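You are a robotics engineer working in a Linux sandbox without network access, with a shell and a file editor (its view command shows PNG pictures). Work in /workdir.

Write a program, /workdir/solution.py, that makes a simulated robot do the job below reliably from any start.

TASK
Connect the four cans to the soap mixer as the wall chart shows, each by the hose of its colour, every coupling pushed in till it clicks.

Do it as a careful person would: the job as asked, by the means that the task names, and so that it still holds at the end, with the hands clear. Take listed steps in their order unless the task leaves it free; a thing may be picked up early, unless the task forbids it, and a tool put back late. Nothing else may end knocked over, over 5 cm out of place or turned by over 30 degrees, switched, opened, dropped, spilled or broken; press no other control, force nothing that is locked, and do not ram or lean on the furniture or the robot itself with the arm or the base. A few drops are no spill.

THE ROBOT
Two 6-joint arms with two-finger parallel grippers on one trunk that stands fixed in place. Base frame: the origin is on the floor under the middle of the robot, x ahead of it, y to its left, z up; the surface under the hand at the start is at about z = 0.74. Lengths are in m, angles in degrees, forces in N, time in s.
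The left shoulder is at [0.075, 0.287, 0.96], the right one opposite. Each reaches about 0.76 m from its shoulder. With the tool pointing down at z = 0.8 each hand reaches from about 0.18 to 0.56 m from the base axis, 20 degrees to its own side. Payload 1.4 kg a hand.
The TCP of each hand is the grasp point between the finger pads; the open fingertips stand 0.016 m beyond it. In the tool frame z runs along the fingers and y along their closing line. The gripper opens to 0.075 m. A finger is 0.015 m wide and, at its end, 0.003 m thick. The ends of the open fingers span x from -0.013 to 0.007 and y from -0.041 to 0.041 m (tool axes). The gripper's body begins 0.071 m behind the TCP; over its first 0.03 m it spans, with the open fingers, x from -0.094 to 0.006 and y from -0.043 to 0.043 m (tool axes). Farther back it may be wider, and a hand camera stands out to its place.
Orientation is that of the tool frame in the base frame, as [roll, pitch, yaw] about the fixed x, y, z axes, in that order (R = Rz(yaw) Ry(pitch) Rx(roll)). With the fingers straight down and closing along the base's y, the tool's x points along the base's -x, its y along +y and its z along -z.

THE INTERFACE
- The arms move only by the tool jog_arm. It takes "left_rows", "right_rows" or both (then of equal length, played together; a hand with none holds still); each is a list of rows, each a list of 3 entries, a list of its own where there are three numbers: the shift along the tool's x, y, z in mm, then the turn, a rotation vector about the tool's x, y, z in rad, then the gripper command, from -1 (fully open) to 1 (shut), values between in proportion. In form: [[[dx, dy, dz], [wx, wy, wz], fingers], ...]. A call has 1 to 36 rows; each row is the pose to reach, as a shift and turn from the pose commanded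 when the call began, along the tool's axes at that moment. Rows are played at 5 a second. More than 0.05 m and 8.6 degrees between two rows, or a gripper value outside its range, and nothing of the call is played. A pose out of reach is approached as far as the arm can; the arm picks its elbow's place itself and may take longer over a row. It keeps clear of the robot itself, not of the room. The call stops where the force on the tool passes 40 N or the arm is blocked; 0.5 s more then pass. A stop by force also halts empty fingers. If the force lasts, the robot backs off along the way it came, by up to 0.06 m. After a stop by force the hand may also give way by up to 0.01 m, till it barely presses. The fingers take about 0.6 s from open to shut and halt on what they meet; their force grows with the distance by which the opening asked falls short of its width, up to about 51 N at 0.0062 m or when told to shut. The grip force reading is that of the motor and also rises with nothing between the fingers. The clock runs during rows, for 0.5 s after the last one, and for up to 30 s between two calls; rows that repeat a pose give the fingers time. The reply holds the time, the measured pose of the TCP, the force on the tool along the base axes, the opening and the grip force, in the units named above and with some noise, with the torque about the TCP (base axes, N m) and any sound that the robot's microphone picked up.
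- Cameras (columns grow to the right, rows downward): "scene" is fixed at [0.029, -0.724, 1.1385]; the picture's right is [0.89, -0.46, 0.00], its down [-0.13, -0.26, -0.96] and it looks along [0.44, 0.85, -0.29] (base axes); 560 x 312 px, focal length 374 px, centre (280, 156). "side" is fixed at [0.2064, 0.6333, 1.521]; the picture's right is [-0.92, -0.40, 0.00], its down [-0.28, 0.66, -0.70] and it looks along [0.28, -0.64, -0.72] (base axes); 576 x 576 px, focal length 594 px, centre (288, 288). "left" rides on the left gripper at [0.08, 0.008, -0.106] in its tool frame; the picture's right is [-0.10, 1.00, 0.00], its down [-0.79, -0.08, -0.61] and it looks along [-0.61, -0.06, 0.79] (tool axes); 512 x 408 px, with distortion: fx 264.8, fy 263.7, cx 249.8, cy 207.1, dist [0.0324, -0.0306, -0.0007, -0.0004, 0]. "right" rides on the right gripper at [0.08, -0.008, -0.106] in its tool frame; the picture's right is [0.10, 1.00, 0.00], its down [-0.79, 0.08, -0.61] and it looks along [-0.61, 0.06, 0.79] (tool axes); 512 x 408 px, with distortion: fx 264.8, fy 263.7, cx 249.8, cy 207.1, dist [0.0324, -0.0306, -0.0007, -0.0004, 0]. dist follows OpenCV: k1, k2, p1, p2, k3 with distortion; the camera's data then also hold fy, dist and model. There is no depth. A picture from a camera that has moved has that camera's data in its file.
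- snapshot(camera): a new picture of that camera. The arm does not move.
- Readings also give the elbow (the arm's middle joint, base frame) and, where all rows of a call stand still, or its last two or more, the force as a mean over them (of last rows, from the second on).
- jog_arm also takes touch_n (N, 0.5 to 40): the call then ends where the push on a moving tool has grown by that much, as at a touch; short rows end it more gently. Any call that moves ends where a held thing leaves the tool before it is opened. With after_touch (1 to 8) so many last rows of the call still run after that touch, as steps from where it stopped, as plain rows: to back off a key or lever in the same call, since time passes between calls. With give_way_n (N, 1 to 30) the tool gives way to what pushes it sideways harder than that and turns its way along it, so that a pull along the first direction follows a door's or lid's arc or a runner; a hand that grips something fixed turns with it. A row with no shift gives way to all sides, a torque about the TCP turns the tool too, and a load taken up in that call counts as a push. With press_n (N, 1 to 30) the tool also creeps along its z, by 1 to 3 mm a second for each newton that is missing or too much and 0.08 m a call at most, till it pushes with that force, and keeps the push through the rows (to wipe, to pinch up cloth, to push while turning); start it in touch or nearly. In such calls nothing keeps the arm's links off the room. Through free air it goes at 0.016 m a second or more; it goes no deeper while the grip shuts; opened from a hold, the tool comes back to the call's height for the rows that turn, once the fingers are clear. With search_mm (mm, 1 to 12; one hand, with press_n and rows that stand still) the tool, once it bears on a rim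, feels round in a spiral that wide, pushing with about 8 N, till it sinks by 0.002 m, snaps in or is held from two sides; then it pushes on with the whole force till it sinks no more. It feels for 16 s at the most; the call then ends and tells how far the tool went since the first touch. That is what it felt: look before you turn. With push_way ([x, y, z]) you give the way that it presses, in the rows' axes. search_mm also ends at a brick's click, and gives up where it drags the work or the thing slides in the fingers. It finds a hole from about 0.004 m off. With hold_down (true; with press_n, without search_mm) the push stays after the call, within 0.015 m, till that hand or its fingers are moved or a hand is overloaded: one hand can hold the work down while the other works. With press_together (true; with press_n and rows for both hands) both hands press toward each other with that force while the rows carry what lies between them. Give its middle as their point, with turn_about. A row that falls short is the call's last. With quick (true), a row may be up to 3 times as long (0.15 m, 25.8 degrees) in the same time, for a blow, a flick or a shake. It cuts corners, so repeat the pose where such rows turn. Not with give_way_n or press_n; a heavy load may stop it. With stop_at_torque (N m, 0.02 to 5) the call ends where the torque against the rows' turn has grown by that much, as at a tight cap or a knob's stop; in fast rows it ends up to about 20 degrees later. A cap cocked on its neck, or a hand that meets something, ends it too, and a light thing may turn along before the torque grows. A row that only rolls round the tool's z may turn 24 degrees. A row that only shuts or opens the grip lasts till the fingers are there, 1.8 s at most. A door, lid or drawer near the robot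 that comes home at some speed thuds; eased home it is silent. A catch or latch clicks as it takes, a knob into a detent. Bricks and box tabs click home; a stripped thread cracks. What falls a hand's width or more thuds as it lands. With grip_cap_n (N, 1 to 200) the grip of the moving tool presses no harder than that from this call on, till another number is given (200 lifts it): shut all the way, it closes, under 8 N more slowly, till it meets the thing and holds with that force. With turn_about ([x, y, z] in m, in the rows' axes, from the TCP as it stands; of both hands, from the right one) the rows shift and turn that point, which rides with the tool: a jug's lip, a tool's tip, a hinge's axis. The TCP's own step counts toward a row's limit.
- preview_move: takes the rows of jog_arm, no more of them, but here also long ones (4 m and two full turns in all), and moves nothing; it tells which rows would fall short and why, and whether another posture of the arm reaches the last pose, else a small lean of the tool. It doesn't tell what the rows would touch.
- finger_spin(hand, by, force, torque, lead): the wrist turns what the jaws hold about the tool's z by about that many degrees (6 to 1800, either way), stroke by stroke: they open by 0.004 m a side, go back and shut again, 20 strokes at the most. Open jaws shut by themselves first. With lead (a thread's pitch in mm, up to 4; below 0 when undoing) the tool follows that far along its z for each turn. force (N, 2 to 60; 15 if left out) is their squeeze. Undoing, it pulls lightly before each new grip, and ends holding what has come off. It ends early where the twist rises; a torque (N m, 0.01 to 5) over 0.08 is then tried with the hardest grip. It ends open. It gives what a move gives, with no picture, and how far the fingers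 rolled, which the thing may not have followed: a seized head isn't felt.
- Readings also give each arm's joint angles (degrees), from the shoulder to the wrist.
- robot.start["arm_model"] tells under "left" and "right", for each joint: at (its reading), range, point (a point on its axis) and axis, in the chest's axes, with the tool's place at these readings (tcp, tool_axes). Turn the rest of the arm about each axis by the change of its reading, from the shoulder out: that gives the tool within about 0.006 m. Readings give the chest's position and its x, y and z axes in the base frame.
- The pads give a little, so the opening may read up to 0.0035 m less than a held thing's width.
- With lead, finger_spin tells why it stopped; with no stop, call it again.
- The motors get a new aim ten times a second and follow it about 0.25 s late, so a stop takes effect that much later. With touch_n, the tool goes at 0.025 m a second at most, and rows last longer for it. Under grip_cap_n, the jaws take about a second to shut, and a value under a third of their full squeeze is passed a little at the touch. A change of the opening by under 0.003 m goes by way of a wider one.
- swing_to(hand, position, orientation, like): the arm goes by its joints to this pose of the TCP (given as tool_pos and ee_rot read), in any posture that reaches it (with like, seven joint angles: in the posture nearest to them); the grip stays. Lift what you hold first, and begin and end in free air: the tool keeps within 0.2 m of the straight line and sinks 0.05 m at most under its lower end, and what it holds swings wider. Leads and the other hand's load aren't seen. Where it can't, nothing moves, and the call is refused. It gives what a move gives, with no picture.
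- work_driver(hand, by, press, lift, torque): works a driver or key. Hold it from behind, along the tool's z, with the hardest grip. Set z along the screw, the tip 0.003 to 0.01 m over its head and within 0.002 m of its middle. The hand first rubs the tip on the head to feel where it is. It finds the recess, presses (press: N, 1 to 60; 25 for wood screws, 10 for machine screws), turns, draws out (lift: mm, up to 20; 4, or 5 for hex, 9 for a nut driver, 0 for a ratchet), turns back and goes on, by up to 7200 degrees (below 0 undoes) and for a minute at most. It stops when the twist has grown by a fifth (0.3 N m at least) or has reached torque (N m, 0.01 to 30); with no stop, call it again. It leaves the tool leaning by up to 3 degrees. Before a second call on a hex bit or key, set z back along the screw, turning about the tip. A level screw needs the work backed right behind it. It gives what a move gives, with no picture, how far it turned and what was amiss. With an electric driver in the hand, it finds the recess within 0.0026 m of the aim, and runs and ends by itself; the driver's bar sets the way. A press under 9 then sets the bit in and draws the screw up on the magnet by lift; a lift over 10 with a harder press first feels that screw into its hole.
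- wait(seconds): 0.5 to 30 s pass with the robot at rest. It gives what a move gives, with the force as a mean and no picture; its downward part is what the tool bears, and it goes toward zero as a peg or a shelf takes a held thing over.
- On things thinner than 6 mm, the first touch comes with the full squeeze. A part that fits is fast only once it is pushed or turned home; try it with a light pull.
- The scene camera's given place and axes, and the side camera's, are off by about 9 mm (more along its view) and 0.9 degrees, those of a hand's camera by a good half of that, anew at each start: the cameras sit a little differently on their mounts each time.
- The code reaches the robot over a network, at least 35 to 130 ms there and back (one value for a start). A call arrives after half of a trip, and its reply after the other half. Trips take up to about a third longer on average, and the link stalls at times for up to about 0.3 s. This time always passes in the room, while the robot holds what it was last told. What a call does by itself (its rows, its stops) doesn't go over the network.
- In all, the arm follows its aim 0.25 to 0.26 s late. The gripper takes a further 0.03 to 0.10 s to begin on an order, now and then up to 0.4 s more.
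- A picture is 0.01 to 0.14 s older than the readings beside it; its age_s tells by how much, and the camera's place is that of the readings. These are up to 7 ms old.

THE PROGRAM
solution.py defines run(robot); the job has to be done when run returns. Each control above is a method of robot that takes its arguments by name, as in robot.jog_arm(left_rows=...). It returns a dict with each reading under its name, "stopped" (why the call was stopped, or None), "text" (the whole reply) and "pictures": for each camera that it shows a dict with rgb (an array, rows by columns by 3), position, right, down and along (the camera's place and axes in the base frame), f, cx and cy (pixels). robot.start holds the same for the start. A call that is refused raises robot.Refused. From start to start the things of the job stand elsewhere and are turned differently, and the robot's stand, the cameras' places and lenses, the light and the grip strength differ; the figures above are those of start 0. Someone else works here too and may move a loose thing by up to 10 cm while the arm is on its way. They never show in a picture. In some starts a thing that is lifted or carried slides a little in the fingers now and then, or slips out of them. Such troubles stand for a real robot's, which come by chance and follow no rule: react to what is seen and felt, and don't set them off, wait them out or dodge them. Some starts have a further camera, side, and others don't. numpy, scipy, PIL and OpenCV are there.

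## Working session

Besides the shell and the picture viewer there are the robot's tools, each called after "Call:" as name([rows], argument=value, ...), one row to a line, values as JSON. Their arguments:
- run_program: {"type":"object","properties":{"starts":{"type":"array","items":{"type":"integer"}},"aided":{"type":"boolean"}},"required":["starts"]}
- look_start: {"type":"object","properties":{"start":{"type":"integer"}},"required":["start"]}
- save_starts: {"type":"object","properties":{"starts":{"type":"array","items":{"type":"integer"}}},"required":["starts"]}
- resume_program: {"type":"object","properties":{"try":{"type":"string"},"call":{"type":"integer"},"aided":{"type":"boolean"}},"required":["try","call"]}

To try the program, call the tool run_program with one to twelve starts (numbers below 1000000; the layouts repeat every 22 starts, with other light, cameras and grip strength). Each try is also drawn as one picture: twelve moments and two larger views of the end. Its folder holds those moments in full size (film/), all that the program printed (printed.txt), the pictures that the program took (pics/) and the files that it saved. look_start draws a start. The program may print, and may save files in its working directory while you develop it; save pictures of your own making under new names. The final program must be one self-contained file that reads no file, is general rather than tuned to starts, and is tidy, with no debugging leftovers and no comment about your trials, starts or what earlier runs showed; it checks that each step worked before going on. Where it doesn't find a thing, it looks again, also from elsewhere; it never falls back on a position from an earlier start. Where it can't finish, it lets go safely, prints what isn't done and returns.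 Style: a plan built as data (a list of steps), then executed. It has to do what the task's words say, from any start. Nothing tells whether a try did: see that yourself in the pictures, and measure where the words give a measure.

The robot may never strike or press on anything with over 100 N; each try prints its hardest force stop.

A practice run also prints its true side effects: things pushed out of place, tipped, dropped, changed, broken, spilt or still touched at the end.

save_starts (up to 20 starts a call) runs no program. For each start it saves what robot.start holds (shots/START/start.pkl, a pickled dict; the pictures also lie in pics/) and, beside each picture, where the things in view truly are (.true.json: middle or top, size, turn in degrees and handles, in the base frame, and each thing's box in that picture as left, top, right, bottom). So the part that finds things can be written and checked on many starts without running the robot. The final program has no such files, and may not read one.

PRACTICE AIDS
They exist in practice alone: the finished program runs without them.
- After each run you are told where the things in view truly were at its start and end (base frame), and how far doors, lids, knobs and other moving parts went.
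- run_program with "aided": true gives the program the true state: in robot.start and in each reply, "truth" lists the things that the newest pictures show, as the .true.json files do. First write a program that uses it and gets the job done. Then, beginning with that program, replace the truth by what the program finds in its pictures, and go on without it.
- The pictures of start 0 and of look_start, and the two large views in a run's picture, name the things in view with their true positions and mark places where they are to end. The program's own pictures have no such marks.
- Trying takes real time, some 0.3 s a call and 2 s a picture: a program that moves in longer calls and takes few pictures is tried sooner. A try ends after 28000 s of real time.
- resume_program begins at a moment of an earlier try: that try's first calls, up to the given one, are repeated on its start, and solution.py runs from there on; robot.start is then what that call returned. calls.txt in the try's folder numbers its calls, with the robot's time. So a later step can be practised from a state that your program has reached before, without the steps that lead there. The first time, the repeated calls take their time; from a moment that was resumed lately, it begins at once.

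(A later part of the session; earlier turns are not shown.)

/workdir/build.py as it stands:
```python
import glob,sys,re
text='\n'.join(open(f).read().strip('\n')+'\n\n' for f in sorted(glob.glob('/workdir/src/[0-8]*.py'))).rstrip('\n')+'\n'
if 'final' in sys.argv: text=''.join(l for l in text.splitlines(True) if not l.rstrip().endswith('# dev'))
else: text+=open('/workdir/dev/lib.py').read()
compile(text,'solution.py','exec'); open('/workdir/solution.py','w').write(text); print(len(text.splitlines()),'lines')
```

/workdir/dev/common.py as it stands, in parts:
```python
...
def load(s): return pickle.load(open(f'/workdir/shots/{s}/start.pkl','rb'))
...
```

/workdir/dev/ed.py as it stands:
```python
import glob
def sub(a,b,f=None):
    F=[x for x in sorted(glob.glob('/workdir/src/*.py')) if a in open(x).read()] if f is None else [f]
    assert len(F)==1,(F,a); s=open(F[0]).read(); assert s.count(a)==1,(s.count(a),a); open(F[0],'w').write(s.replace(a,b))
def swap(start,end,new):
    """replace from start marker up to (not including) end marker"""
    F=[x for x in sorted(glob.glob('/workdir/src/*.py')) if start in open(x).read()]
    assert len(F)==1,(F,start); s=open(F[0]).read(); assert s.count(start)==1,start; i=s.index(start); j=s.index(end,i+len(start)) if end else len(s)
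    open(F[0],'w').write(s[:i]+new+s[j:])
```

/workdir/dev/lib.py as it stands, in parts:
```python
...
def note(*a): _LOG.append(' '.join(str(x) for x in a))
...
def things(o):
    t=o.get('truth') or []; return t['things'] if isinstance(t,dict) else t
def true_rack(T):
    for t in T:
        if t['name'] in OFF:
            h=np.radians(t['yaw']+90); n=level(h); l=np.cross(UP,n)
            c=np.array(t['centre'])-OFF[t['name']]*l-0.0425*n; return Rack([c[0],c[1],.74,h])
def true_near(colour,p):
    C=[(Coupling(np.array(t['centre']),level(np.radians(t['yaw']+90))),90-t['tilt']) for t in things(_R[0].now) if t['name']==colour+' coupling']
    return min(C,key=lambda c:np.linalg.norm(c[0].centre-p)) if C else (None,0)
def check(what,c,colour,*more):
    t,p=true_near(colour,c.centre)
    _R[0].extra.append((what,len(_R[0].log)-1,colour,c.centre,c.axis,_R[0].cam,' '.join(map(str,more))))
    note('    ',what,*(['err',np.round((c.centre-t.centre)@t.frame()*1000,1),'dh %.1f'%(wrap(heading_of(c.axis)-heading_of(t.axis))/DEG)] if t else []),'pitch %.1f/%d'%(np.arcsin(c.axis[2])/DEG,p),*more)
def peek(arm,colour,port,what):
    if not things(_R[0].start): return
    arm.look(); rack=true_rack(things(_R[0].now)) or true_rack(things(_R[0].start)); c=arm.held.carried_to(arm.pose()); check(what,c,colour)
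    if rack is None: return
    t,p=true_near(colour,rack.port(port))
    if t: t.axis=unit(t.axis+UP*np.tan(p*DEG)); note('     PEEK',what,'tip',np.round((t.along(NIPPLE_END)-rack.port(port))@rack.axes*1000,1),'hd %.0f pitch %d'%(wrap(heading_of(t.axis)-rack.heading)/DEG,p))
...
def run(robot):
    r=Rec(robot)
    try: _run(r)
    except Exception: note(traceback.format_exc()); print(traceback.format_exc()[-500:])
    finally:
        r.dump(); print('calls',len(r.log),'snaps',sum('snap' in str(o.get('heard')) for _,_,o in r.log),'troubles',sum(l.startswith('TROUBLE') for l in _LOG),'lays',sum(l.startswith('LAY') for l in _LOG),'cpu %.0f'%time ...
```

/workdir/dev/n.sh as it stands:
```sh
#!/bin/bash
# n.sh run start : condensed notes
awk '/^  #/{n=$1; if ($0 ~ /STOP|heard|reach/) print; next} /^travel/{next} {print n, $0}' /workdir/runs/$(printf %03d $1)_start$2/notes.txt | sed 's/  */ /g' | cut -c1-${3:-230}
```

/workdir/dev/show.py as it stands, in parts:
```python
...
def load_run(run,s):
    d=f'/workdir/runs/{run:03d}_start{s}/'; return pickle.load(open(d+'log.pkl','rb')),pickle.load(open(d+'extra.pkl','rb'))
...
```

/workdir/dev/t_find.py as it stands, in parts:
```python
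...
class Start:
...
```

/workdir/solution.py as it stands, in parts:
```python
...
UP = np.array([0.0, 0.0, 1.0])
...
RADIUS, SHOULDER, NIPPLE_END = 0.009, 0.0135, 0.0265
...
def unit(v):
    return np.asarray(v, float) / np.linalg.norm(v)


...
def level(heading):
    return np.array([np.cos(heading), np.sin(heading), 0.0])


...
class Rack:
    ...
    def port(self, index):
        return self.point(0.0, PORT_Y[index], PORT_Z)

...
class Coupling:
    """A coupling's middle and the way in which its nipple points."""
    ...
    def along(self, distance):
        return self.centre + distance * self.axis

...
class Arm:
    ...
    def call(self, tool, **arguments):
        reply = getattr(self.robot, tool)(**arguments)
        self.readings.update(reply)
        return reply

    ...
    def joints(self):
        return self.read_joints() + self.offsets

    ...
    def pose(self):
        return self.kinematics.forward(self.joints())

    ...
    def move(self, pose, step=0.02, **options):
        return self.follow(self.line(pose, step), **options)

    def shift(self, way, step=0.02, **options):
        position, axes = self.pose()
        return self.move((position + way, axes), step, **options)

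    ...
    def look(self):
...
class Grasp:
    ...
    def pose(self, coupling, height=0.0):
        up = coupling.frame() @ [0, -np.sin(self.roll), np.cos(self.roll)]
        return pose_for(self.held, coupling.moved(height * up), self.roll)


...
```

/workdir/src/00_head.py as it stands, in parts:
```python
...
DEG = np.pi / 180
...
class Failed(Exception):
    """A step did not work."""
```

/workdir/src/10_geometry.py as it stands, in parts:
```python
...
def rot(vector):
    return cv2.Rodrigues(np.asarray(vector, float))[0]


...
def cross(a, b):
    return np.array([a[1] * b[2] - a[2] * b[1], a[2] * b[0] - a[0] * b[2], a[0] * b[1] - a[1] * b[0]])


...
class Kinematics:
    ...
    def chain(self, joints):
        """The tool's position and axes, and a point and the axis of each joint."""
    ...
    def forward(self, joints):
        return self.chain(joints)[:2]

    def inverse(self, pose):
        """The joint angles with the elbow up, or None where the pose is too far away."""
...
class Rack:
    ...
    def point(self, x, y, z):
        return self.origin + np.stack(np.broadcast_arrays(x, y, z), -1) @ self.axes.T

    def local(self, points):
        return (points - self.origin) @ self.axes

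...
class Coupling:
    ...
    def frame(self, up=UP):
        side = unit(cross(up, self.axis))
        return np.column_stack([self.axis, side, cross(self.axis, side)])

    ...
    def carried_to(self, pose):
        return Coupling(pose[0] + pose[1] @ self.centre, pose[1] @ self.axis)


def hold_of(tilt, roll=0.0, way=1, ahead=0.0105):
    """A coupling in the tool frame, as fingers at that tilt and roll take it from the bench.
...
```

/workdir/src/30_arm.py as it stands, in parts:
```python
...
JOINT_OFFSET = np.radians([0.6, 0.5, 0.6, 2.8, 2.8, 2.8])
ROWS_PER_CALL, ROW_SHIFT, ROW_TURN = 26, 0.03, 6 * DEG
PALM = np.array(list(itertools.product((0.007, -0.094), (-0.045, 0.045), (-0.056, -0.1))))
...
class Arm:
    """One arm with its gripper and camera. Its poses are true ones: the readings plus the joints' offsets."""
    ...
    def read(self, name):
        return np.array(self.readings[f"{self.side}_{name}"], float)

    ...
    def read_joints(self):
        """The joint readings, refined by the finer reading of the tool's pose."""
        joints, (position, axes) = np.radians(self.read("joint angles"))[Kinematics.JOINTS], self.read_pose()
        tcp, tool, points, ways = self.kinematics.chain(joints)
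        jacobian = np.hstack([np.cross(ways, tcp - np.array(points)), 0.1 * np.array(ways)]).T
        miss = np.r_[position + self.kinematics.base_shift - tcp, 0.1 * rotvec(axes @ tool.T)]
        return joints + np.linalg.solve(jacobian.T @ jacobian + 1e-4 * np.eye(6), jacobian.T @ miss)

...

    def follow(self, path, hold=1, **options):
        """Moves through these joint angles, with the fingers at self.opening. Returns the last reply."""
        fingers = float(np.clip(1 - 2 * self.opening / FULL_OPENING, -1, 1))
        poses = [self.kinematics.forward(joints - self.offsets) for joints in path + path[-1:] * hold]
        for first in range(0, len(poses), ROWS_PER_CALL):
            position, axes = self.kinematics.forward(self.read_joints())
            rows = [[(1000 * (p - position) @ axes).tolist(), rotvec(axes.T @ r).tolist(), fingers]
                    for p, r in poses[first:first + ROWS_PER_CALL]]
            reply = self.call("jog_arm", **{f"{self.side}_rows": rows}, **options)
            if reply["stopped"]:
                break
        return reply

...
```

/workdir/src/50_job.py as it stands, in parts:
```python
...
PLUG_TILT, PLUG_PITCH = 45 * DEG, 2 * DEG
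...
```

View /workdir/view/a.png

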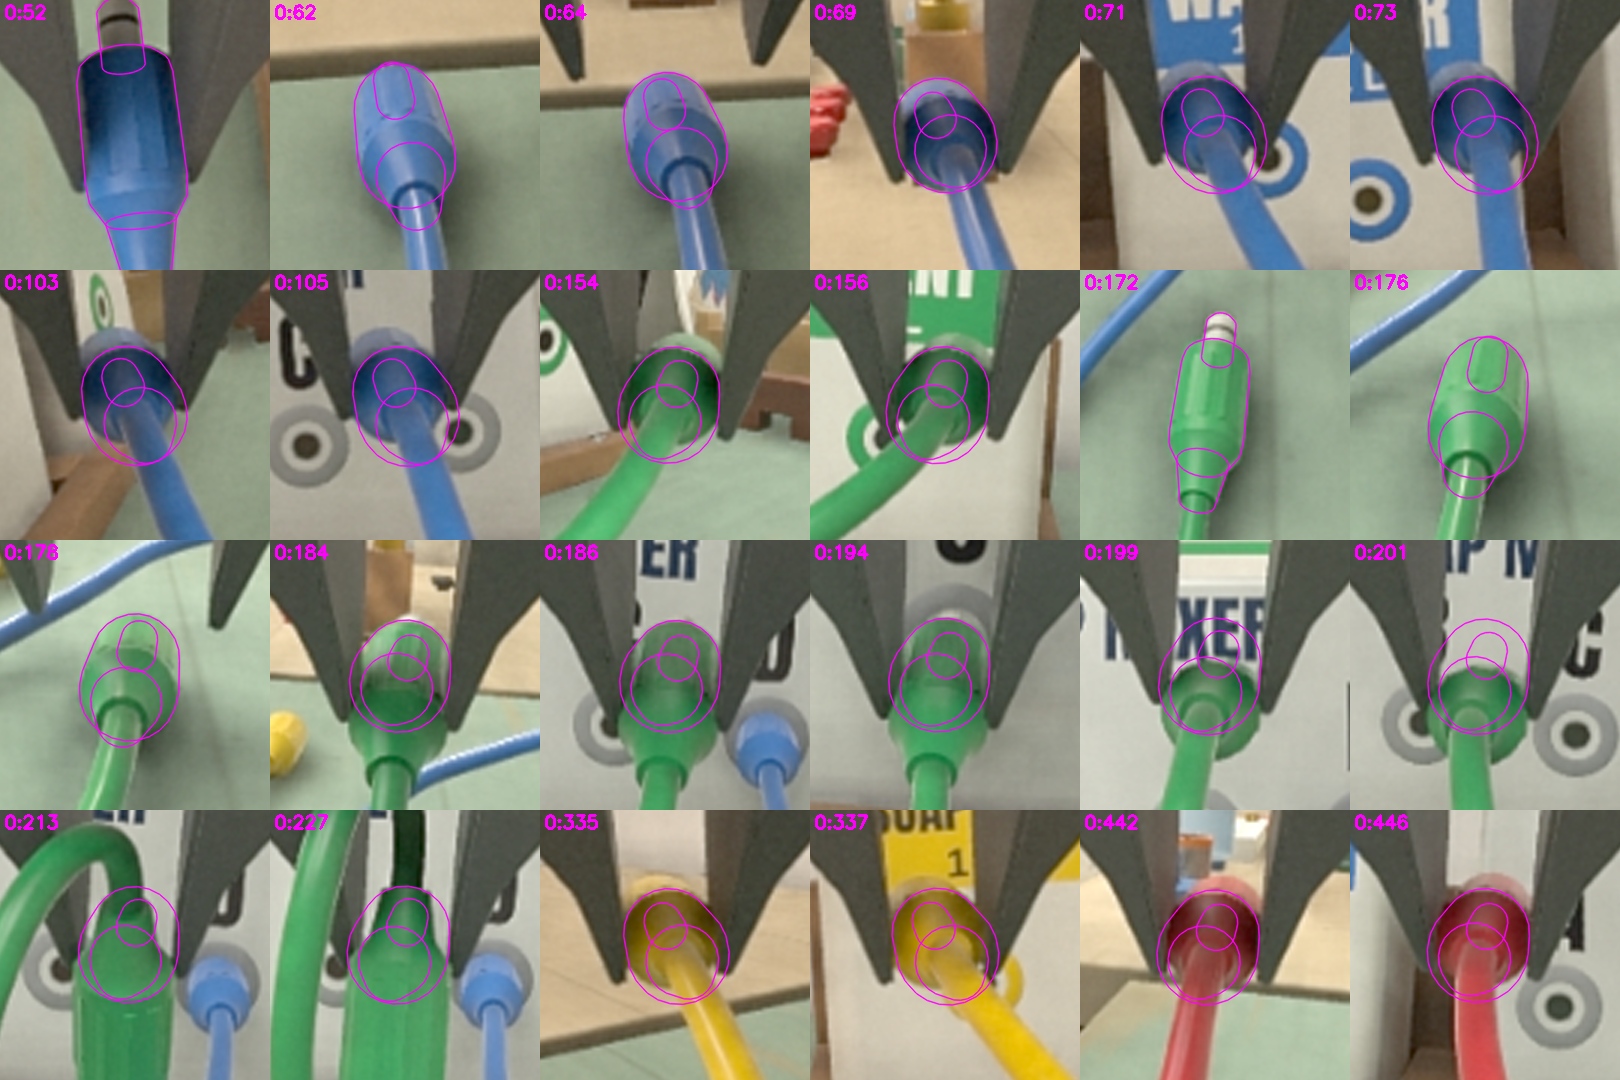

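```bash
cd /workdir && grep -E '^  #(17[3-9]|18[0-5]|34[0-6]|35[1-7]|37[0-7]|79|114|165|420|454|195) ' runs/007_start0/notes.txt | cut -c1-420; python3 - <<'E'
import pickle
L=pickle.load(open('runs/007_start0/log.pkl','rb'))
for i in (342,344,353,355,77,79): print(i,L[i][2]['left_ee_rot'],L[i][2]['left_joint angles'],L[i][2]['left_ft_torque'],L[i][2]['stopped'])
E
dev/n.sh 7 1 | grep -E 'STEP|GRASP|LAY|TROUBLE|PEEK|gripped|mouth|located|mounted' | cut -c1-120
```

```text
  #79 l 4 [0. 0. 0.] {'press_n': 18, 'search_mm': 5} t 133.1 [0.5175, 0.1841, 0.7901] F [-3.7, -0.6, 1.2] w 0.0164 STOP stopped in row 4 (left hand): it sank and bears again, or is held from two sides {'the left tool went since the first touch': [0.0066, 0.0004, -0.0007], 'heard': 'snap'}
  #114 l 4 [ 0.  0. -0.] {'press_n': 18, 'search_mm': 5} t 192.5 [0.52, -0.0691, 0.7991] F [-2.9, 0.2, 1.0] w 0.0164 STOP stopped in row 4 (left hand): it sank and bears again, or is held from two sides {'the left tool went since the first touch': [0.0076, 0.0007, 0.0006], 'heard': 'snap'}
  #165 r 4 [0. 0. 0.] {'press_n': 18, 'search_mm': 5} t 265.0 [0.5144, -0.3198, 0.8048] F [-2.5, -0.5, 1.8] w 0.0164 STOP stopped in row 4 (right hand): it sank and bears again, or is held from two sides {'the right tool went since the first touch': [0.0069, 0.0, 0.0013], 'heard': 'snap'}
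  #173 r 7 [ 6.5 -8.6 16.1]  t 279.8 [0.393, 0.0868, 0.8189] F [5.0, 4.5, -1.4] w 0.03  
  #174 r 2 [8.8 0.3 9.8]  t 280.9 [0.3942, 0.0884, 0.8092] F [-1.6, -0.7, 2.0] w 0.03  
  #175 r 2 [3.  1.4 1.8]  t 281.9 [0.3917, 0.0882, 0.8058] F [0.6, -0.5, 1.5] w 0.03  
  #176 snapshot right
  #177 r 3 [17.5  0.4 15.7]  t 283.3 [0.3905, 0.0877, 0.7817] F [-5.1, -2.9, 2.1] w 0.03  
  #178 snapshot right
  #179 r 2 [ 2.4 -1.3  0.6]  t 284.6 [0.392, 0.0855, 0.779] F [-3.3, -2.0, 0.6] w 0.03  
  #180 r 5 [12.   0.3 12.7]  t 286.2 [0.3907, 0.0863, 0.7615] F [-3.4, -3.5, 2.0] w 0.03  
  #181 r 2 [-0.2 -1.1  0.2]  t 287.2 [0.3924, 0.0873, 0.7611] F [-4.2, -3.0, 1.6] w 0.03  
  #182 r 4 [0. 0. 0.]  t 288.9 [0.3926, 0.0873, 0.7613] F [-1.6, -0.6, 1.4] w 0.0164  
  #183 r 7 [-42.9   0.6 -42.3]  t 290.9 [0.3915, 0.0849, 0.8184] F [-0.7, -0.3, -3.9] w 0.0164  
  #184 snapshot right
  #185 r 16 [  82.9  -40.3 -110. ]  t 294.9 [0.4226, -0.0518, 0.8344] F [2.7, 3.6, -2.0] w 0.0164  
  #195 r 4 [0. 0. 0.] {'press_n': 18, 'search_mm': 5} t 324.5 [0.5164, -0.0312, 0.8015] F [-16.1, -3.7, -3.3] w 0.0164  {'the right tool went since the first touch': [0.0065, -0.0006, 0.0013]}
  #340 l 5 [-17.2  28.1  63.6]  t 563.1 [0.4874, 0.3108, 0.7925] F [-4.2, -1.7, 1.9] w 0.0164  {'stops so far': '1, the hardest at 40 N'}
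  #341 l 4 [-8.2  0.2 10.9]  t 564.5 [0.5031, 0.3122, 0.7915] F [-3.1, -1.1, 1.4] w 0.0164  {'stops so far': '1, the hardest at 40 N'}
  #342 l 2 [ 2.4 -1.2 -0.8]  t 565.6 [0.5013, 0.3113, 0.7898] F [-3.3, -0.3, 1.0] w 0.0164  {'stops so far': '1, the hardest at 40 N'}
  #343 snapshot left
  #344 l 4 [0. 0. 0.] {'press_n': 18, 'search_mm': 5} t 581.9 [0.5046, 0.3113, 0.7872] F [-2.9, 0.1, 4.4] w 0.0164 STOP stopped in row 4 (left hand): the force on the tool passed its limit at 40 N (the readings are from after the stop) {'the left tool went since the first touch': [0.001, 0.0019, 0.0043], 'stops so far': '2, the hardest at 40 N'}
  #345 snapshot left
  #346 l 8 [ 25.7  -0.  -15.4]  t 584.3 [0.4787, 0.3106, 0.7843] F [5.2, 0.1, -2.0] w 0.0164  {'stops so far': '2, the hardest at 40 N'}
  #351 l 5 [-21.6  29.4  61.2]  t 589.2 [0.4879, 0.3125, 0.7945] F [-4.9, -0.9, 2.9] w 0.0164  {'stops so far': '2, the hardest at 40 N'}
  #352 l 4 [-9.5 -1.3  8.6]  t 590.8 [0.502, 0.3116, 0.7973] F [-3.6, -1.2, 2.3] w 0.0164  {'stops so far': '2, the hardest at 40 N'}
  #353 l 2 [ 2.6 -0.3  0.8]  t 591.8 [0.5015, 0.3104, 0.7951] F [-4.4, -0.3, 1.0] w 0.0164  {'stops so far': '2, the hardest at 40 N'}
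  #354 snapshot left
  #355 l 4 [0. 0. 0.] {'press_n': 18, 'search_mm': 5} t 599.7 [0.5183, 0.3085, 0.7923] F [-2.0, 1.5, 2.1] w 0.0164 STOP stopped in row 4 (left hand): it sank and bears again, or is held from two sides {'the left tool went since the first touch': [0.0059, -0.0004, 0.0012], 'heard': 'snap', 'stops so far': '2, the hardest at 40 N'}
  #356 snapshot left
  #357 l 4 [0. 0. 0.]  t 601.9 [0.5209, 0.3085, 0.7932] F [-0.1, 0.1, 1.5] w 0.0304  {'stops so far': '2, the hardest at 40 N'}
  #370 snapshot left
  #371 l 2 [-0.4  1.8  1.1]  t 632.9 [0.345, -0.0734, 0.7803] F [4.8, -7.5, -0.7] w 0.0304  {'stops so far': '2, the hardest at 40 N'}
  #372 l 2 [ 0.4 -0.9 -1.7]  t 633.9 [0.3447, -0.0725, 0.7802] F [4.6, -4.9, -1.9] w 0.0304  {'stops so far': '2, the hardest at 40 N'}
  #373 l 2 [-0.6 -0.7 -1.8]  t 635.0 [0.3464, -0.0743, 0.7846] F [-3.2, 2.9, 0.6] w 0.0304  {'stops so far': '2, the hardest at 40 N'}
  #374 l 6 [ 0.6 -0.9 20.7]  t 636.8 [0.344, -0.0728, 0.7667] F [-0.2, 1.3, 2.2] w 0.0304  {'stops so far': '2, the hardest at 40 N'}
  #375 l 2 [-0.7  0.3  2.6]  t 637.8 [0.3441, -0.0731, 0.7656] F [1.5, -1.6, 6.3] w 0.0304  {'stops so far': '2, the hardest at 40 N'}
  #376 l 4 [0. 0. 0.]  t 639.5 [0.3401, -0.073, 0.7655] F [2.7, -5.4, 6.3] w 0.0168  {'stops so far': '2, the hardest at 40 N'}
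  #377 l 4 [0. 0. 0.]  t 641.1 [0.3435, -0.073, 0.7655] F [1.9, -1.1, 6.5] w 0.0296  {'stops so far': '2, the hardest at 40 N'}
  #420 r 4 [0. 0. 0.] {'press_n': 18, 'search_mm': 5} t 704.6 [0.5144, -0.1914, 0.8043] F [-1.9, 0.9, 3.0] w 0.0164 STOP stopped in row 4 (right hand): it sank and bears again, or is held from two sides {'the right tool went since the first touch': [0.0078, 0.0, 0.0017], 'heard': 'snap', 'stops so far': '2, the hardest at 40 N'}
  #454 r 4 [0. 0. 0.] {'press_n': 18, 'search_mm': 5} t 758.2 [0.5139, 0.069, 0.8035] F [-1.3, 2.2, 3.1] w 0.0164 STOP stopped in row 4 (right hand): it sank and bears again, or is held from two sides {'the right tool went since the first touch': [0.0083, -0.0005, 0.0019], 'heard': 'snap', 'stops so far': '2, the hardest at 40 N'}
342 [-177.2, 44.3, -178.7] [-2.8, 29.2, 0.0, 126.2, -19.6, 86.1, -1.1] [-0.02, -0.06, 0.04] None
344 [-178.4, 31.2, -178.9] [-2.2, 33.7, 0.0, 110.6, 4.5, 87.8, -0.9] [-0.1, -0.24, 0.01] stopped in row 4 (left hand): the force on the tool passed its limit at 40 N (the readings are from after the stop); the commanded pose is now the measured one
353 [-177.4, 44.4, -178.7] [-2.6, 28.3, 0.0, 126.1, -18.7, 86.5, -0.9] [0.02, -0.07, 0.02] None
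355 [-178.3, 36.2, -179.5] [-1.8, 33.2, 0.0, 112.5, -1.9, 87.5, -1.1] [-0.08, 0.22, 0.0] stopped in row 4 (left hand): it sank and bears again, or is held from two sides; the commanded pose is now the measured one
77 [-179.3, 43.2, 179.7] [17.6, 31.3, 0.0, 120.3, -13.6, 101.0, 12.8] [-0.06, 0.0, 0.01] None
79 [179.7, 40.5, 178.5] [16.7, 34.8, 0.0, 112.8, -7.0, 100.1, 11.7] [0.03, -0.05, 0.01] stopped in row 4 (left hand): it sank and bears again, or is held from two sides; the commanded pose is now the measured one
 STEP find the cans and the mixer
#16 mounted True [ 0.004 -0.053 0.487 -2.369 -0.684 2.388] [0.495 0.145 0.739] -0.33485313254056354
#30 mounted True [ 0.447 0.262 0.125 -0.398 2.701 0.007] [0.496 0.146 0.739] -0.13911818963529912
#30 STEP read the wall chart
#30 STEP look at the hoses
#35 STEP plug the green hose into its can
#42 located err [0.1 0.4 3.4] dh 1.5 pitch -2.1/0 q 0.94
#42 GRASP green 7 left tilt 45 way 1 roll 8 [-0.051 -0.179 0.013] -83
#50 gripped 0.0165 off plan [-1.05 0.446 -0.789]
#58 mouth [0. 0. 0.]
#63 PEEK before tip [-2.1 3.1 -7.4] hd -2 pitch -3
#65 PEEK after tip [13. -0.4 -0.5] hd -3 pitch -1
#67 STEP plug the green hose into the mixer
#71 located err [ 2.1 0.2 -1.8] dh 0.0 pitch -0.6/0 q 0.85
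#71 GRASP green 4 left tilt 0 way 1 roll 0 [-0.125 0.121 0.008] 93
#80 gripped 0.0165 off plan [ 0.073 5.806 -2.024]
#82 LAY [-0.16 0.12 0.009] 90
#91 located err [ 4.7 -1.1 2.8] dh -0.4 pitch 3.8/-1 q 0.71
#91 GRASP green 4 right tilt 45 way 1 roll 0 [-0.158 0.125 0.013] 90
#99 gripped 0.0165 off plan [-1.523 0.45 -0.216]
#107 mouth [0. 0. 0.]
#112 PEEK before tip [-8.1 -0.1 -4.3] hd 2 pitch -5
#114 PEEK after tip [12. 0.4 -1.5] hd 3 pitch -1
#116 STEP plug the blue hose into its can
#122 located err [ 0.1 -0.3 1.2] dh 180.0 pitch -2.3/0 q 0.98
#122 GRASP blue 1 left tilt 0 way -1 roll -16 [-0.049 0.152 0.011] 75
#131 gripped 0.0165 off plan [-0.152 0.878 0.376]
#133 LAY [-0.12 0.14 0.009] 60
#141 located err [ 0.2 -1.1 4.4] dh -178.6 pitch -7.4/0 q 0.98
#141 GRASP blue 1 left tilt 15 way 1 roll 0 [-0.123 0.138 0.014] 60
#150 gripped 0.0165 off plan [-0.32 0.512 0.574]
#152 LAY [-0.12 0.14 0.009] 60
#159 located err [1.4 0.1 5.1] dh -176.9 pitch -6.6/-7 q 1.00
#159 GRASP blue 1 left tilt 15 way 1 roll 0 [-0.117 0.142 0.016] 61
#170 gripped 0.0165 off plan [0.179 0.059 0.806]
#172 LAY [-0.12 0.16 0.009] 60
#179 located err [ 0.1 -1.4 1.6] dh -178.7 pitch -1.1/-3 q 0.98
#179 GRASP blue 1 left tilt 45 way 1 roll 0 [-0.117 0.165 0.013] 68
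#189 gripped 0.0165 off plan [-0.669 -0.59 1.068]
#195 mouth [-0. 1.225 0.079]
#199 PEEK before tip [-53.9 4. 1.2] hd -180 pitch -4
#201 PEEK after tip [-52.6 1.6 4.1] hd -177 pitch 9
#206 mouth [-0. 1.891 0.217]
#209 PEEK before tip [-53.9 0.5 7.7] hd 179 pitch -5
#211 PEEK after tip [-42. 0. -0.5] hd -180 pitch -1
#213 STEP plug the blue hose into the mixer
#217 located err [1.1 0.1 6.6] dh 179.9 pitch 3.7/0 q 0.87
#217 GRASP blue 5 left tilt 0 way 1 roll 0 [-0.154 -0.23 0.017] -91
#226 gripped 0.0165 off plan [-0.846 -3.352 -1.96 ]
#228 LAY [-0.1 -0.18 0.009] -90
#235 located err [1.7 0.8 9.7] dh 178.9 pitch -5.2/0 q 0.98
#235 GRASP blue 5 left tilt 45 way 1 roll 0 [-0.098 -0.183 0.02 ] -74
#243 gripped 0.0162 off plan [-0.059 0.468 0.019]
#251 mouth [0. 0. 0.]
#256 PEEK before tip [-55.4 -3.1 -8.7] hd -171 pitch -8
#258 PEEK after tip [-43.8 -4.4 -11. ] hd -168 pitch -13
#265 mouth [0. 0. 0.]
#269 PEEK before tip [-54.4 -7.7 -7. ] hd -165 pitch -13
#271 PEEK after tip [-44.7 -3.8 -11. ] hd -167 pitch -13
#278 mouth [0. 0. 0.]
#283 PEEK before tip [-51.4 -10.7 -15.1] hd -157 pitch -20
#285 PEEK after tip [-32. -7.5 -39.7] hd -135 pitch -48
#292 mouth [0. 0. 0.]
#296 PEEK before tip [-45. -6.4 -19. ] hd -130 pitch -56
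#298 PEEK after tip [-15.6 0.5 -38.6] hd -127 pitch -75
#305 mouth [0. 0. 0.]
#310 PEEK before tip [-40.1 -5.8 -21.1] hd -124 pitch -80
#312 PEEK after tip [-16.8 -8.8 -25.1] hd -128 pitch -71
#313 TROUBLE the blue coupling did not click
#323 located err [-0.9 0.7 2. ] dh 172.7 pitch 13.8/-15 q 0.98
#323 GRASP blue 5 left tilt 30 way 1 roll 0 [-0.043 -0.099 0.015] -13
#332 gripped 0.0162 off plan [-2.458 1.369 -1.16 ]
#334 LAY [-0.1 -0.14 0.009] 0
#341 located err [-1.3 -0.5 2.5] dh 172.3 pitch 9.0/-17 q 1.00
#341 GRASP blue 5 right tilt 0 way -1 roll 0 [-0.093 -0.147 0.015] -21
#352 gripped 0.0165 off plan [-0.607 0.609 0.476]
#354 LAY [-0.1 -0.14 0.009] -60
#363 located err [ 1.8 -0.5 4. ] dh 171.3 pitch 10.2/-12 q 0.97
#363 GRASP blue 5 left tilt 0 way 1 roll 0 [-0.102 -0.141 0.016] -52
#375 gripped 0.0165 off plan [0.054 0.075 0.981]
#377 LAY [-0.1 -0.14 0.009] -60
#384 located err [0.9 0.6 4.3] dh 173.0 pitch 18.2/-13 q 0.99
#384 GRASP blue 5 left tilt 0 way 1 roll 0 [-0.098 -0.139 0.017] -44
#393 gripped 0.0165 off plan [-0.991 -0.845 0.254]
#395 LAY [-0.1 -0.14 0.009] -60
#402 located err [0.6 1. 3.9] dh 171.7 pitch 13.4/-13 q 0.97
#402 GRASP blue 5 left tilt 0 way 1 roll 0 [-0.099 -0.14 0.017] -45
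#410 gripped 0.0165 off plan [-0.557 -0.718 0.607]
#412 LAY [-0.1 -0.14 0.009] -60
#419 located err [1. 1.7 3.8] dh 171.9 pitch 14.3/-13 q 1.00
#419 GRASP blue 5 left tilt 0 way 1 roll 0 [-0.1 -0.141 0.017] -45
#428 gripped 0.0165 off plan [-0.325 -0.366 0.582]
#430 LAY [-0.1 -0.14 0.009] -60
#437 located err [0.8 2.2 3. ] dh 171.8 pitch 14.0/-13 q 0.97
#437 GRASP blue 5 left tilt 0 way 1 roll 0 [-0.099 -0.14 0.016] -44
#446 gripped 0.0165 off plan [-1.994 -0.242 0.337]
#448 LAY [-0.1 -0.14 0.009] -60
#455 located err [0.9 1.3 3.3] dh 172.0 pitch 14.8/-13 q 0.99
#455 GRASP blue 5 left tilt 0 way 1 roll 0 [-0.1 -0.139 0.016] -44
#466 gripped 0.0165 off plan [-1.673 1.169 0.827]
#468 LAY [-0.1 -0.16 0.009] -60
#473 STEP plug the yellow hose into its can
#477 located err [1.7 1.7 0.8] dh 0.6 pitch 1.7/0 q 0.90
#477 GRASP yellow 0 left tilt 45 way 1 roll 0 [-0.201 0.224 0.011] 88
#487 gripped 0.0162 off plan [-0.566 0.131 0.114]
#494 mouth [ 0. 1.585 -0.455]
#498 PEEK before tip [-2.1 3. 0.2] hd 0 pitch -4
#500 PEEK after tip [-0.4 7.4 2.1] hd 3 pitch 9
#505 mouth [-0. 0.701 -0.199]
#510 PEEK before tip [-3.1 0. 4.2] hd 0 pitch -4
#512 PEEK after tip [12. 0.5 -0.5] hd 1 pitch -1
#514 STEP plug the yellow hose into the mixer
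#518 located err [-1.4 -1.9 4.3] dh -0.5 pitch -3.7/0 q 1.00
#518 GRASP yellow 3 left tilt 45 way 1 roll 0 [-0.228 -0.068 0.014] -86
#526 gripped 0.0165 off plan [-0.376 -0.1 -0.327]
#534 mouth [0. 0. 0.]
#539 PEEK before tip [-3.1 1.5 0.2] hd 1 pitch -4
#541 PEEK after tip [13. 0.5 -2.4] hd -1 pitch -3
#543 STEP plug the red hose into its can
#554 located err [-3.4 -0.8 12. ] dh -0.2 pitch -2.7/0 q 0.95
#554 GRASP red 6 left tilt 45 way 1 roll 0 [-0.273 -0.216 0.022] -90
#563 gripped 0.0162 off plan [-1.277 -1.57 -0.302]
#571 mouth [0. 0. 0.]
#576 PEEK before tip [-1. 0.5 -6.4] hd -1 pitch -3
#578 PEEK after tip [ -2.4 -0.3 -10.3] hd -5 pitch 8
#585 mouth [0. 0. 0.]
#588 PEEK before tip [-1.1 -0.5 2.2] hd -1 pitch -4
#590 PEEK after tip [12.9 -0.4 -1.9] hd -3 pitch -2
#592 STEP plug the red hose into the mixer
#602 located err [10.8 -2.7 3.2] dh -0.6 pitch 4.3/0 q 0.94
#602 GRASP red 2 left tilt 45 way 1 roll 8 [-0.268 0.222 0.013] 98
#613 gripped 0.0165 off plan [-1.101 1.464 -0.767]
#619 mouth [-0. 0.47 0.383]
#623 PEEK before tip [-13. -0.5 0.1] hd -1 pitch -2
#625 PEEK after tip [13. -0.5 0.5] hd -1 pitch 1
#627 STEP take the hands away
```

```bash
cd /workdir/dev && cat > t_k.py <<'E'
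from show import *
for s in (0,1):
  L,X=load_run(7,s); st=L[0][2]
  for h in ('left','right'):
    rd=dict(st); a=Arm(Start(st),rd,h); K=a.kinematics; cmd=None; D=[]; age=0
    for i,(n,kw,o) in enumerate(L):
        rd.update(o)
        if h+'_rows' not in kw: continue
        if o['stopped']: cmd=K.forward(a.read_joints()); age=0; continue
        if cmd is None: continue
        r=kw[h+'_rows'][-1]; cmd=(cmd[0]+cmd[1]@r[0]/1000,cmd[1]@rot(r[1])); age+=1
        qc=K.inverse(cmd); q=a.read_joints()
        if qc is None or age>30: continue
        t,A,pts,ax=K.chain(q); tau=np.cross(ax,t-np.array(pts))@a.read('wrist_force')+np.array(ax)@a.read('ft_torque')
        D.append((qc-q,tau))
    D=np.array(D)
    if len(D)>10: print(s,h,len(D),'K',[round(-np.polyfit(D[:,0,j],D[:,1,j],1)[0],1) for j in range(6)],'corr',[round(np.corrcoef(D[:,0,j],D[:,1,j])[0,1],2) for j in range(6)],'dq',D[:,0].std(0)/DEG,'tau',D[:,1].std(0))
L,X=load_run(7,0)
for i in (339,340,341,342,343): print(i,L[i][0],[(t['centre'],t['yaw'],t['tilt']) for t in (L[i][2]['truth'] if isinstance(L[i][2]['truth'],list) else L[i][2]['truth']['things']) if t['name']=='yellow coupling'])
print([t for t in L[194][2]['truth'] if 'green' in t['name']])
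E
python3 t_k.py | sed 's/np.float64//g'
```

```text
0 left 75 K [(1.8), (7.5), (0.5), (1.2), (0.3), (1.5)] corr [(-0.03), (-0.09), (-0.01), (-0.02), (-0.01), (-0.09)] dq [0.3392 0.7452 1.1473 1.0759 0.4337 0.3622] tau [0.3028 1.036  1.2285 0.9306 0.1533 0.1077]
0 right 125 K [(-5.3), (4.7), (-1.4), (2.4), (4.1), (-0.3)] corr [(0.29), (-0.25), (0.13), (-0.22), (-0.33), (0.12)] dq [2.3913 2.6752 6.5371 4.5678 1.2756 2.7923] tau [0.7734 0.8679 1.2726 0.8505 0.2747 0.1295]
1 left 213 K [(-4.1), (8.0), (-5.4), (3.8), (2.3), (0.0)] corr [(0.25), (-0.28), (0.31), (-0.32), (-0.26), (-0.01)] dq [1.9971 2.2917 4.5248 4.2278 1.4911 2.3676] tau [0.585  1.154  1.3876 0.8827 0.2256 0.1063]
1 right 28 K [(-0.9), (9.6), (-13.7), (41.7), (-0.2), (5.2)] corr [(0.03), (-0.09), (0.13), (-0.4), (0.02), (-0.31)] dq [0.4165 0.3855 0.6209 0.4788 0.4694 0.4177] tau [0.2638 0.7371 1.1456 0.8795 0.0994 0.124 ]
339 snapshot [([0.445, 0.285, 0.831], -91.0, 92), ([0.34, -0.094, 0.749], -175.0, 90)]
340 jog_arm [([0.501, 0.312, 0.799], -89.0, 92), ([0.339, -0.094, 0.749], -173.0, 90)]
341 jog_arm [([0.517, 0.312, 0.798], -90.0, 93), ([0.339, -0.094, 0.749], -172.0, 90)]
342 jog_arm [([0.515, 0.312, 0.797], -90.0, 92), ([0.339, -0.094, 0.749], -172.0, 90)]
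343 snapshot [([0.515, 0.312, 0.797], -90.0, 92), ([0.339, -0.094, 0.749], -172.0, 90)]
[{'name': 'green hose', 'centre': [0.41, -0.173, 0.758], 'corners': [[0.378, -0.075, 0.743], [0.398, -0.268, 0.759], [0.508, -0.32, 0.795], [0.489, -0.031, 0.779]], 'top_z': 0.795}, {'name': 'green coupling', 'centre': [0.512, -0.031, 0.789], 'size': [0.018, 0.018, 0.053], 'yaw': -95.0, 'tilt': 113, 'foot_top_z': [0.769, 0.81]}, {'name': 'green coupling', 'centre': [0.532, -0.32, 0.795], 'size': [0.018, 0.018, 0.053], 'yaw': -91.0, 'tilt': 90, 'foot_top_z': [0.786, 0.804]}]
```

```bash
cd /workdir && python3 - <<'E'
s=open('dev/lib.py').read()
a=s.index('def true_near'); b=s.index('def check')
s=s[:a]+'''def true_all(T,colour):
    H=[t for t in T if t['name']==colour+' hose']; out=[]
    for t in T:
        if t['name']==colour+' coupling':
            c=np.array(t['centre']); p=t['tilt']-90; d=level(np.radians(t['yaw']+90))
            out.append((Coupling(c,d),p))
    return out
def true_near(colour,p,way=None):
    C=true_all(things(_R[0].now),colour)
    if not C: return None,0
    t,pitch=min(C,key=lambda c:np.linalg.norm(c[0].centre-p))
    if way is not None and t.axis@way<0: t.axis=-t.axis
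    return t,pitch
'''+s[b:]
s=s.replace("true_near(colour,c.centre)","true_near(colour,c.centre,c.axis)").replace("true_near(colour,rack.port(port))","true_near(colour,rack.port(port),rack.inward)")
open('dev/lib.py','w').write(s)
E
cat > dev/mkexp.py <<'E'
# mkexp.py run start expfile
import sys,pickle,base64,subprocess,numpy as np
subprocess.run(['python3','/workdir/build.py'])
L=pickle.load(open(f'/workdir/runs/{int(sys.argv[1]):03d}_start{sys.argv[2]}/log.pkl','rb')); st=dict(L[0][2])
st['pictures']={k:{**{a:(b.tolist() if hasattr(b,'tolist') else b) for a,b in p.items() if a!='rgb'},'rgb':np.zeros((4,4,3)).tolist()} for k,p in st['pictures'].items()}
open('/workdir/solution.py','a').write('\nimport base64\nST=pickle.loads(base64.b64decode(%r))\n'%base64.b64encode(pickle.dumps(st))+open(sys.argv[3]).read())
E
cat > dev/e4.py <<'E'
def _run(r):
    r.now.update({k:v for k,v in ST.items() if k not in r.now}); r.start=ST; rd=dict(ST); a=Arm(r,rd,'left'); a.opening=0; a.call('wait',seconds=.5); a.look()
    rack=true_rack(things(ST)); port=rack.port(0); K=a.kinematics; n=rack.inward
    def tip():
        t,p=true_near('yellow',port,n); t.axis=unit(t.axis+UP*np.tan(p*DEG)); return (t.along(NIPPLE_END)-port),p
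    R0=a.pose()[1]
    def aim(x,y,z):
        for i in range(4):
            d=np.array([x,y,z])/1000-tip()[0]
            if i and np.linalg.norm(d[1:])<.0011: break
            a.move((a.pose()[0]+d,R0),.005)
    def tau():
        q=a.read_joints(); t,A,pts,ax=K.chain(q); return np.cross(ax,t-np.array(pts))@a.read('wrist_force')+np.array(ax)@a.read('ft_torque')
    aim(-4,-14,0); q0=a.joints(); P=a.pose()
    for k in range(1,8):
        a.shift(.004*n,.002); qc=K.inverse((P[0]+.004*k*n,P[1])); note('K',k,tip()[0]*1000,tip()[1],'dq',(qc-a.joints())/DEG,'tau',tau(),a.read('wrist_force'))
    a.shift(-.034*n,.005)
    for y,z in ((0,0),(0,2),(0,4),(0,6),(0,8),(0,-2),(0,-4),(2,0),(4,0),(-2,0),(-4,0),(3,4),(-3,4)):
        aim(-7,y,z); t0=tip()[0]; a.shift(.006*n,.002); t1=tip()[0]; o=a.shift(.009*n,.0015); note('CAP',(y,z),t0*1000,t1*1000,tip()[0]*1000,tip()[1],a.read('wrist_force'),o.get('heard'))
        if o.get('heard'): break
        a.shift(-.017*n,.004)
    aim(-7,0,1); a.shift(.012*n,.002)
    for k in range(16):
        o=a.shift(.004*n,.002); note('PUSH',k,tip()[0]*1000,tip()[1],a.read('wrist_force'),o.get('heard'))
        if o.get('heard'): break
    for k in range(26):
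        o=a.shift(-.005*n,.002); note('PULL',k,tip()[0]*1000,tip()[1],a.read('wrist_force'),o.get('heard'),a.read('gripper_width'),[t['centre'] for t in things(r.now) if t['name']=='soap base can'])
        if o['stopped'] or tip()[0][0]<0: break
E
python3 dev/mkexp.py 7 0 dev/e4.py; sed -n 340,346p runs/007_start0/calls.txt | cut -c1-150
```

```text
1286 lines
340 563.1 s jog_arm
341 564.5 s jog_arm
342 565.6 s jog_arm
343 565.7 s snapshot
344 581.9 s jog_arm
345 582.0 s snapshot
346 584.3 s jog_arm
```

Call:
resume_program(try="007_start0", call=342, aided=true)

```text
start 0: the program ran to its end; ended at 725 s after 106 calls; force stops 6, the hardest at 43 N; side effects: mx yellow hose a is still touched; picture: runs/008_start0/film.png
truly, at the start (base frame, m): yellow hose middle [0.36, -0.02, 0.744]; yellow coupling middle [0.35, 0.236, 0.749], turned 2.0 degrees; yellow coupling middle [0.369, -0.277, 0.749], turned -178.0 degrees; blue hose middle [0.495, 0.059, 0.744]; blue coupling middle [0.489, 0.315, 0.749], turned 1.0 degrees; blue coupling middle [0.501, -0.198, 0.749], turned -179.0 degrees; red hose middle [0.321, 0.04, 0.744]; red coupling middle [0.31, 0.297, 0.749], turned 2.0 degrees; red coupling middle [0.333, -0.216, 0.749], turned -177.0 degrees; green hose middle [0.407, 0.089, 0.744]; green coupling middle [0.419, 0.346, 0.749], turned -3.0 degrees; green coupling middle [0.395, -0.167, 0.749], turned 177.0 degrees; colour can middle [0.587, -0.19, 0.83], turned -90.0 degrees; water can middle [0.587, 0.18, 0.83], turned -90.0 degrees; soap mixer middle [0.588, -0.005, 0.826], turned -90.0 degrees; scent can middle [0.587, -0.32, 0.83], turned -90.0 degrees
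truly, at the end (base frame, m): yellow hose middle [0.373, 0.151, 0.751]; yellow coupling middle [0.518, 0.31, 0.791], turned -90.0 degrees; yellow coupling middle [0.339, -0.094, 0.749], turned -173.0 degrees; blue hose middle [0.413, 0.056, 0.766]; blue coupling middle [0.532, 0.18, 0.795], turned -90.0 degrees; blue coupling middle [0.532, -0.08, 0.795], turned -90.0 degrees; red hose middle [0.314, 0.039, 0.744]; red coupling middle [0.31, 0.297, 0.749], turned 2.0 degrees; red coupling middle [0.331, -0.218, 0.749], turned -170.0 degrees; green hose middle [0.42, -0.185, 0.765]; green coupling middle [0.532, -0.03, 0.795], turned 91.0 degrees; green coupling middle [0.532, -0.32, 0.795], turned -90.0 degrees; soap base can middle [0.587, 0.31, 0.83], turned -90.0 degrees; water can middle [0.588, 0.18, 0.83], turned -90.0 degrees; filling spout middle [0.38, 0.577, 0.793], turned -90.0 degrees; mould side middle [0.455, -0.515, 0.768], turned 180.0 degrees
calls 107 snaps 0 troubles 0 lays 0 cpu 1
```

```bash
cd /workdir; grep -v '^  #' $(ls -d runs/* | tail -1)/notes.txt | sed 's/  */ /g'
```

```text
K 1 [ -0.036 -14. 1.387] 3 dq [-0.007 0.25 -0.369 0.517 -0.01 0. ] tau [-0.224 -0.049 0.832 0.418 0.036 -0.064] [-3.1 0.7 1.3]
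K 2 [ -0.016 -14. -4.075] 2 dq [-0.044 -0.076 -0.133 -0.49 -0.12 -0.041] tau [ 0.108 0.244 1.073 0.516 -0.055 -0.086] [-3.3 0. 0.6]
K 3 [ 0.996 -14. -5.538] 1 dq [-0.051 0.138 -0.402 -1.236 -0.214 -0.057] tau [-0.252 0.697 2.555 1.273 0.094 -0.065] [-7.5 0.7 1.2]
K 4 [ 1. -14. -10.] 0 dq [-0.088 0.176 -0.344 -2.429 -0.222 -0.099] tau [-0.251 0.438 2.815 1.429 0.113 -0.077] [-9.1 0.7 2.4]
K 5 [ 0.996 -14. -13.462] -1 dq [-0.139 0.152 -0.446 -3.307 -0.338 -0.151] tau [-0.053 0.642 3.631 1.892 0.007 -0.087] [-11.5 0.4 3. ]
K 6 [ 0.984 -14. -14.925] -2 dq [-0.012 0.321 -0.595 -3.929 -0.248 -0.062] tau [ 0.31 0.423 3.197 1.688 -0.085 -0.009] [-10.5 -0.6 3.1]
K 7 [ 0.96 -13.538 -18.387] -3 dq [-0.007 0.304 -0.687 -4.714 -0.294 -0.146] tau [ 0.034 0.631 4.137 2.208 0.049 -0.045] [-13.4 0. 3.8]
CAP (0, 0) [-8.016 0. -1.075] [-1.036 0. 0.387] [ 6.984 0. -0.075] 2 [-8.4 0. 4.4] None
CAP (0, 2) [-6.036 0. 2.387] [0.964 0. 6.387] [ 3.984 0. -0.075] 2 [-4.3 0.2 2. ] None
CAP (0, 4) [-7.036 -1. 4.387] [0.964 0. 8.387] [1.996 0. 1.462] 1 [-6.3 -0.1 1.3] None
CAP (0, 6) [-7.016 0. 5.925] [-1.016 0. 5.925] [2.996 0. 0.462] 1 [-4. 0.5 -0.1] None
CAP (0, 8) [-6.036 0. 7.387] [0.964 0. 8.387] [1.996 0. 1.462] 1 [-5.2 -0.9 1. ] None
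CAP (0, -2) [-8.016 0. -4.075] [-1.036 0. -0.613] [ 6.935 0. -0.151] 4 [-7.9 -1.2 6.4] None
CAP (0, -4) [-7.065 1. -4.151] [ 0.935 1. -4.151] [ 0.984 1. -11.075] 2 [-6.4 -0.2 1.7] None
CAP (2, 0) [-7.065 2. -0.151] [0.935 2. 0.849] [ 0.984 3. -7.075] 2 [-7.7 -0.4 1.7] None
CAP (4, 0) [-7.065 4. 0.849] [0.935 4. 4.849] [ 0.984 4. -3.075] 2 [-7.1 -0.2 1.2] None
CAP (-2, 0) [-7.065 -2. 0.849] [ 0.935 -3. 2.849] [ 0.984 -2. -5.075] 2 [-7.4 -0.8 2.3] None
CAP (-4, 0) [-7.065 -4. -0.151] [-0.065 -5. 0.849] [ 0.984 -5. -7.075] 2 [-6.9 0.2 2.1] None
CAP (3, 4) [-8.065 3. 4.849] [-1.065 3. 6.849] [0.984 3. 0.925] 2 [-7.7 -0.4 2.2] None
CAP (-3, 4) [-8.065 -3. 3.849] [-1.101 -3. 5.31 ] [ 0.96 -1.538 -0.613] 3 [-6.9 0.6 1.9] None
PUSH 0 [ 6.935 0. -0.151] 4 [-6.9 -0.3 4.7] None
PUSH 1 [ 8.964 0. -0.613] 3 [-14.9 -0.1 10.5] None
PUSH 2 [9.899 0. 0.31 ] 5 [-16.5 -0.6 13. ] None
PUSH 3 [10.742 0. 0.688] 8 [-19.8 -0.6 14.1] None
PUSH 4 [10.593 -0.455 0.602] 10 [-21.8 -0.1 17.4] None
PUSH 5 [10.317 -0.451 0.961] 13 [-25.3 -0.5 20.8] None
PUSH 6 [11.093 -0.447 0.859] 15 [-27.1 -0.2 22.3] None
PUSH 7 [10.97 -0.445 1.304] 16 [-3.3 -0.8 7.3] None
PUSH 8 [11.093 -0.447 0.859] 15 [-15.3 0.1 14.2] None
PUSH 9 [11.321 0. 0.961] 13 [-9.3 -0.3 7.9] None
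PUSH 10 [10.321 0. 0.961] 13 [-30.7 -1.3 15.8] None
PUSH 11 [9.513 0. 1.056] 11 [-8.9 -0.5 7.1] None
PUSH 12 [8.513 0. 2.056] 11 [-28.5 -0.7 14.6] None
PUSH 13 [8.597 0. 1.602] 10 [-7. -1. 6.4] None
PUSH 14 [7.674 0. 2.146] 9 [-23.7 -2.3 11.4] None
PUSH 15 [5.742 0. 1.688] 8 [-7.7 0.3 6.8] None
PULL 0 [5.674 0. 1.146] 9 [ 3.1 0.4 -1.8] None 0.0164 [[0.588, 0.31, 0.831]]
PULL 1 [-0.326 0. 0.146] 9 [ 4.5 -0.2 -2.6] None 0.0164 [[0.587, 0.31, 0.83]]
```

```bash
cd /workdir/dev && python3 - <<'E'
from ed import *
sub('''    def follow(self, path, hold=1, **options):
        """Moves through these joint angles, with the fingers at self.opening. Returns the last reply."""''','''    def follow(self, path, hold=1, asked=None, **options):
        """Moves through these joint angles, with the fingers at self.opening. Returns the last reply.

        asked tells the joint angles last asked for, where a push keeps the arm away from them.
        """''')
sub('''        for first in range(0, len(poses), ROWS_PER_CALL):
            position, axes = self.kinematics.forward(self.read_joints())
''','''        for first in range(0, len(poses), ROWS_PER_CALL):
            position, axes = self.kinematics.forward(self.read_joints() if asked is None else asked - self.offsets)
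''')
sub('''ROWS_PER_CALL, ROW''','''JOINT_STIFFNESS = np.array([250, 250, 250, 22, 22, 22])
ROWS_PER_CALL, ROW''')
E
cat > ../src/45_push.py <<'E'

# ---------------------------------------------------------------- feeling for a port

class Probe:
    """Leads a held coupling's nipple over the rack's face and into a port. Places are in the rack's frame.

    The soft joints are asked to go beyond their place by just so much that the nipple pushes straight ahead.
    """

    def __init__(self, arm, rack):
        self.arm, self.rack = arm, rack
        self.axes, self.asked = arm.pose()[1], arm.joints()
        self.clicked = False

    def place(self):
        return self.rack.local(self.arm.held.carried_to(self.arm.pose()).along(NIPPLE_END))

    def lead(self, place, push, rows=2):
        """Takes the nipple to that place, pushing inward with that force (N); returns where it got to."""
        arm, tip = self.arm, self.rack.point(*place)
        joints = arm.kinematics.inverse((tip - self.axes @ arm.held.along(NIPPLE_END), self.axes))
        if joints is None:
            raise Failed(f"the port is out of the {arm.side} arm's reach")
        _, _, points, ways = arm.kinematics.chain(joints)
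        joints = joints + np.cross(ways, tip - np.array(points)) @ (push * self.rack.inward) / JOINT_STIFFNESS
        reply = arm.follow(list(np.linspace(self.asked, joints, rows + 1)[1:]), hold=0, asked=self.asked)
        self.asked = arm.joints() if reply["stopped"] else joints
        self.clicked |= "snap" in str(reply.get("heard"))
        return self.place()

E
cat > e4.py <<'E'
def _run(r):
    r.now.update({k:v for k,v in ST.items() if k not in r.now}); r.start=ST; rd=dict(ST); a=Arm(r,rd,'left'); a.opening=0; a.call('wait',seconds=.5); a.look()
    rack=true_rack(things(ST)); port=rack.port(0); K=a.kinematics; n=rack.inward; a.held=hold_of(PLUG_TILT)
    def tip():
        t,p=true_near('yellow',port,n); t.axis=unit(t.axis+UP*np.tan(p*DEG)); return (t.along(NIPPLE_END)-port),p
    R0=a.pose()[1]
    def aim(x,y,z):
        for i in range(4):
            d=np.array([x,y,z])/1000-tip()[0]
            if i and np.linalg.norm(d[1:])<.0011: break
            a.move((a.pose()[0]+d,R0),.005)
    for y,z,f,last in ((3,1,3,0),(-3,2,5,0),(0,-3,4,0),(1,3,4,1)):
        aim(-5,y,z); P=Probe(a,rack); p0=P.place(); off=p0-tip()[0]
        def say(w,c): note(w,'cmd',np.round((c-off)*1000,1),'meas',np.round((P.place()-off)*1000,1),'true',np.round(tip()[0]*1000),tip()[1],a.read('wrist_force'),P.clicked or '')
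        p=P.lead(p0,6,4); say('touch',p0); x=p[0]; zz=p[2]; prev=None
        for k in range(14):
            c=np.array([x,p0[1]+.006*(-1)**k,zz-.0008*k]); p=P.lead(c,f,4); say('  sweep',c)
            if prev is not None and abs(p[1]-prev[1])<.005: break
            prev=p
        hole=(p+prev)/2; push=f
        for k in range(12 if last else 3):
            c=np.array([p[0]+.002,hole[1],hole[2]]); q=P.lead(c,push); say('  push %d'%push,c); push+=3*(q[0]-p[0]<.0015); p=q
            if P.clicked: break
        if not P.clicked: P.lead(np.r_[p0[0]-.003,hole[1:]],0,4)
    for push in (0,-3,-6,-9,-12,-16,-20,-25,-30):
        c=np.r_[p[0],hole[1:]]; p=P.lead(c,push); say('pull %d'%push,c); note([t['centre'] for t in things(r.now) if t['name']=='soap base can'])
        if tip()[0][0]<0.004: break
E
cd .. && python3 dev/mkexp.py 7 0 dev/e4.py
```

```text
1320 lines
```

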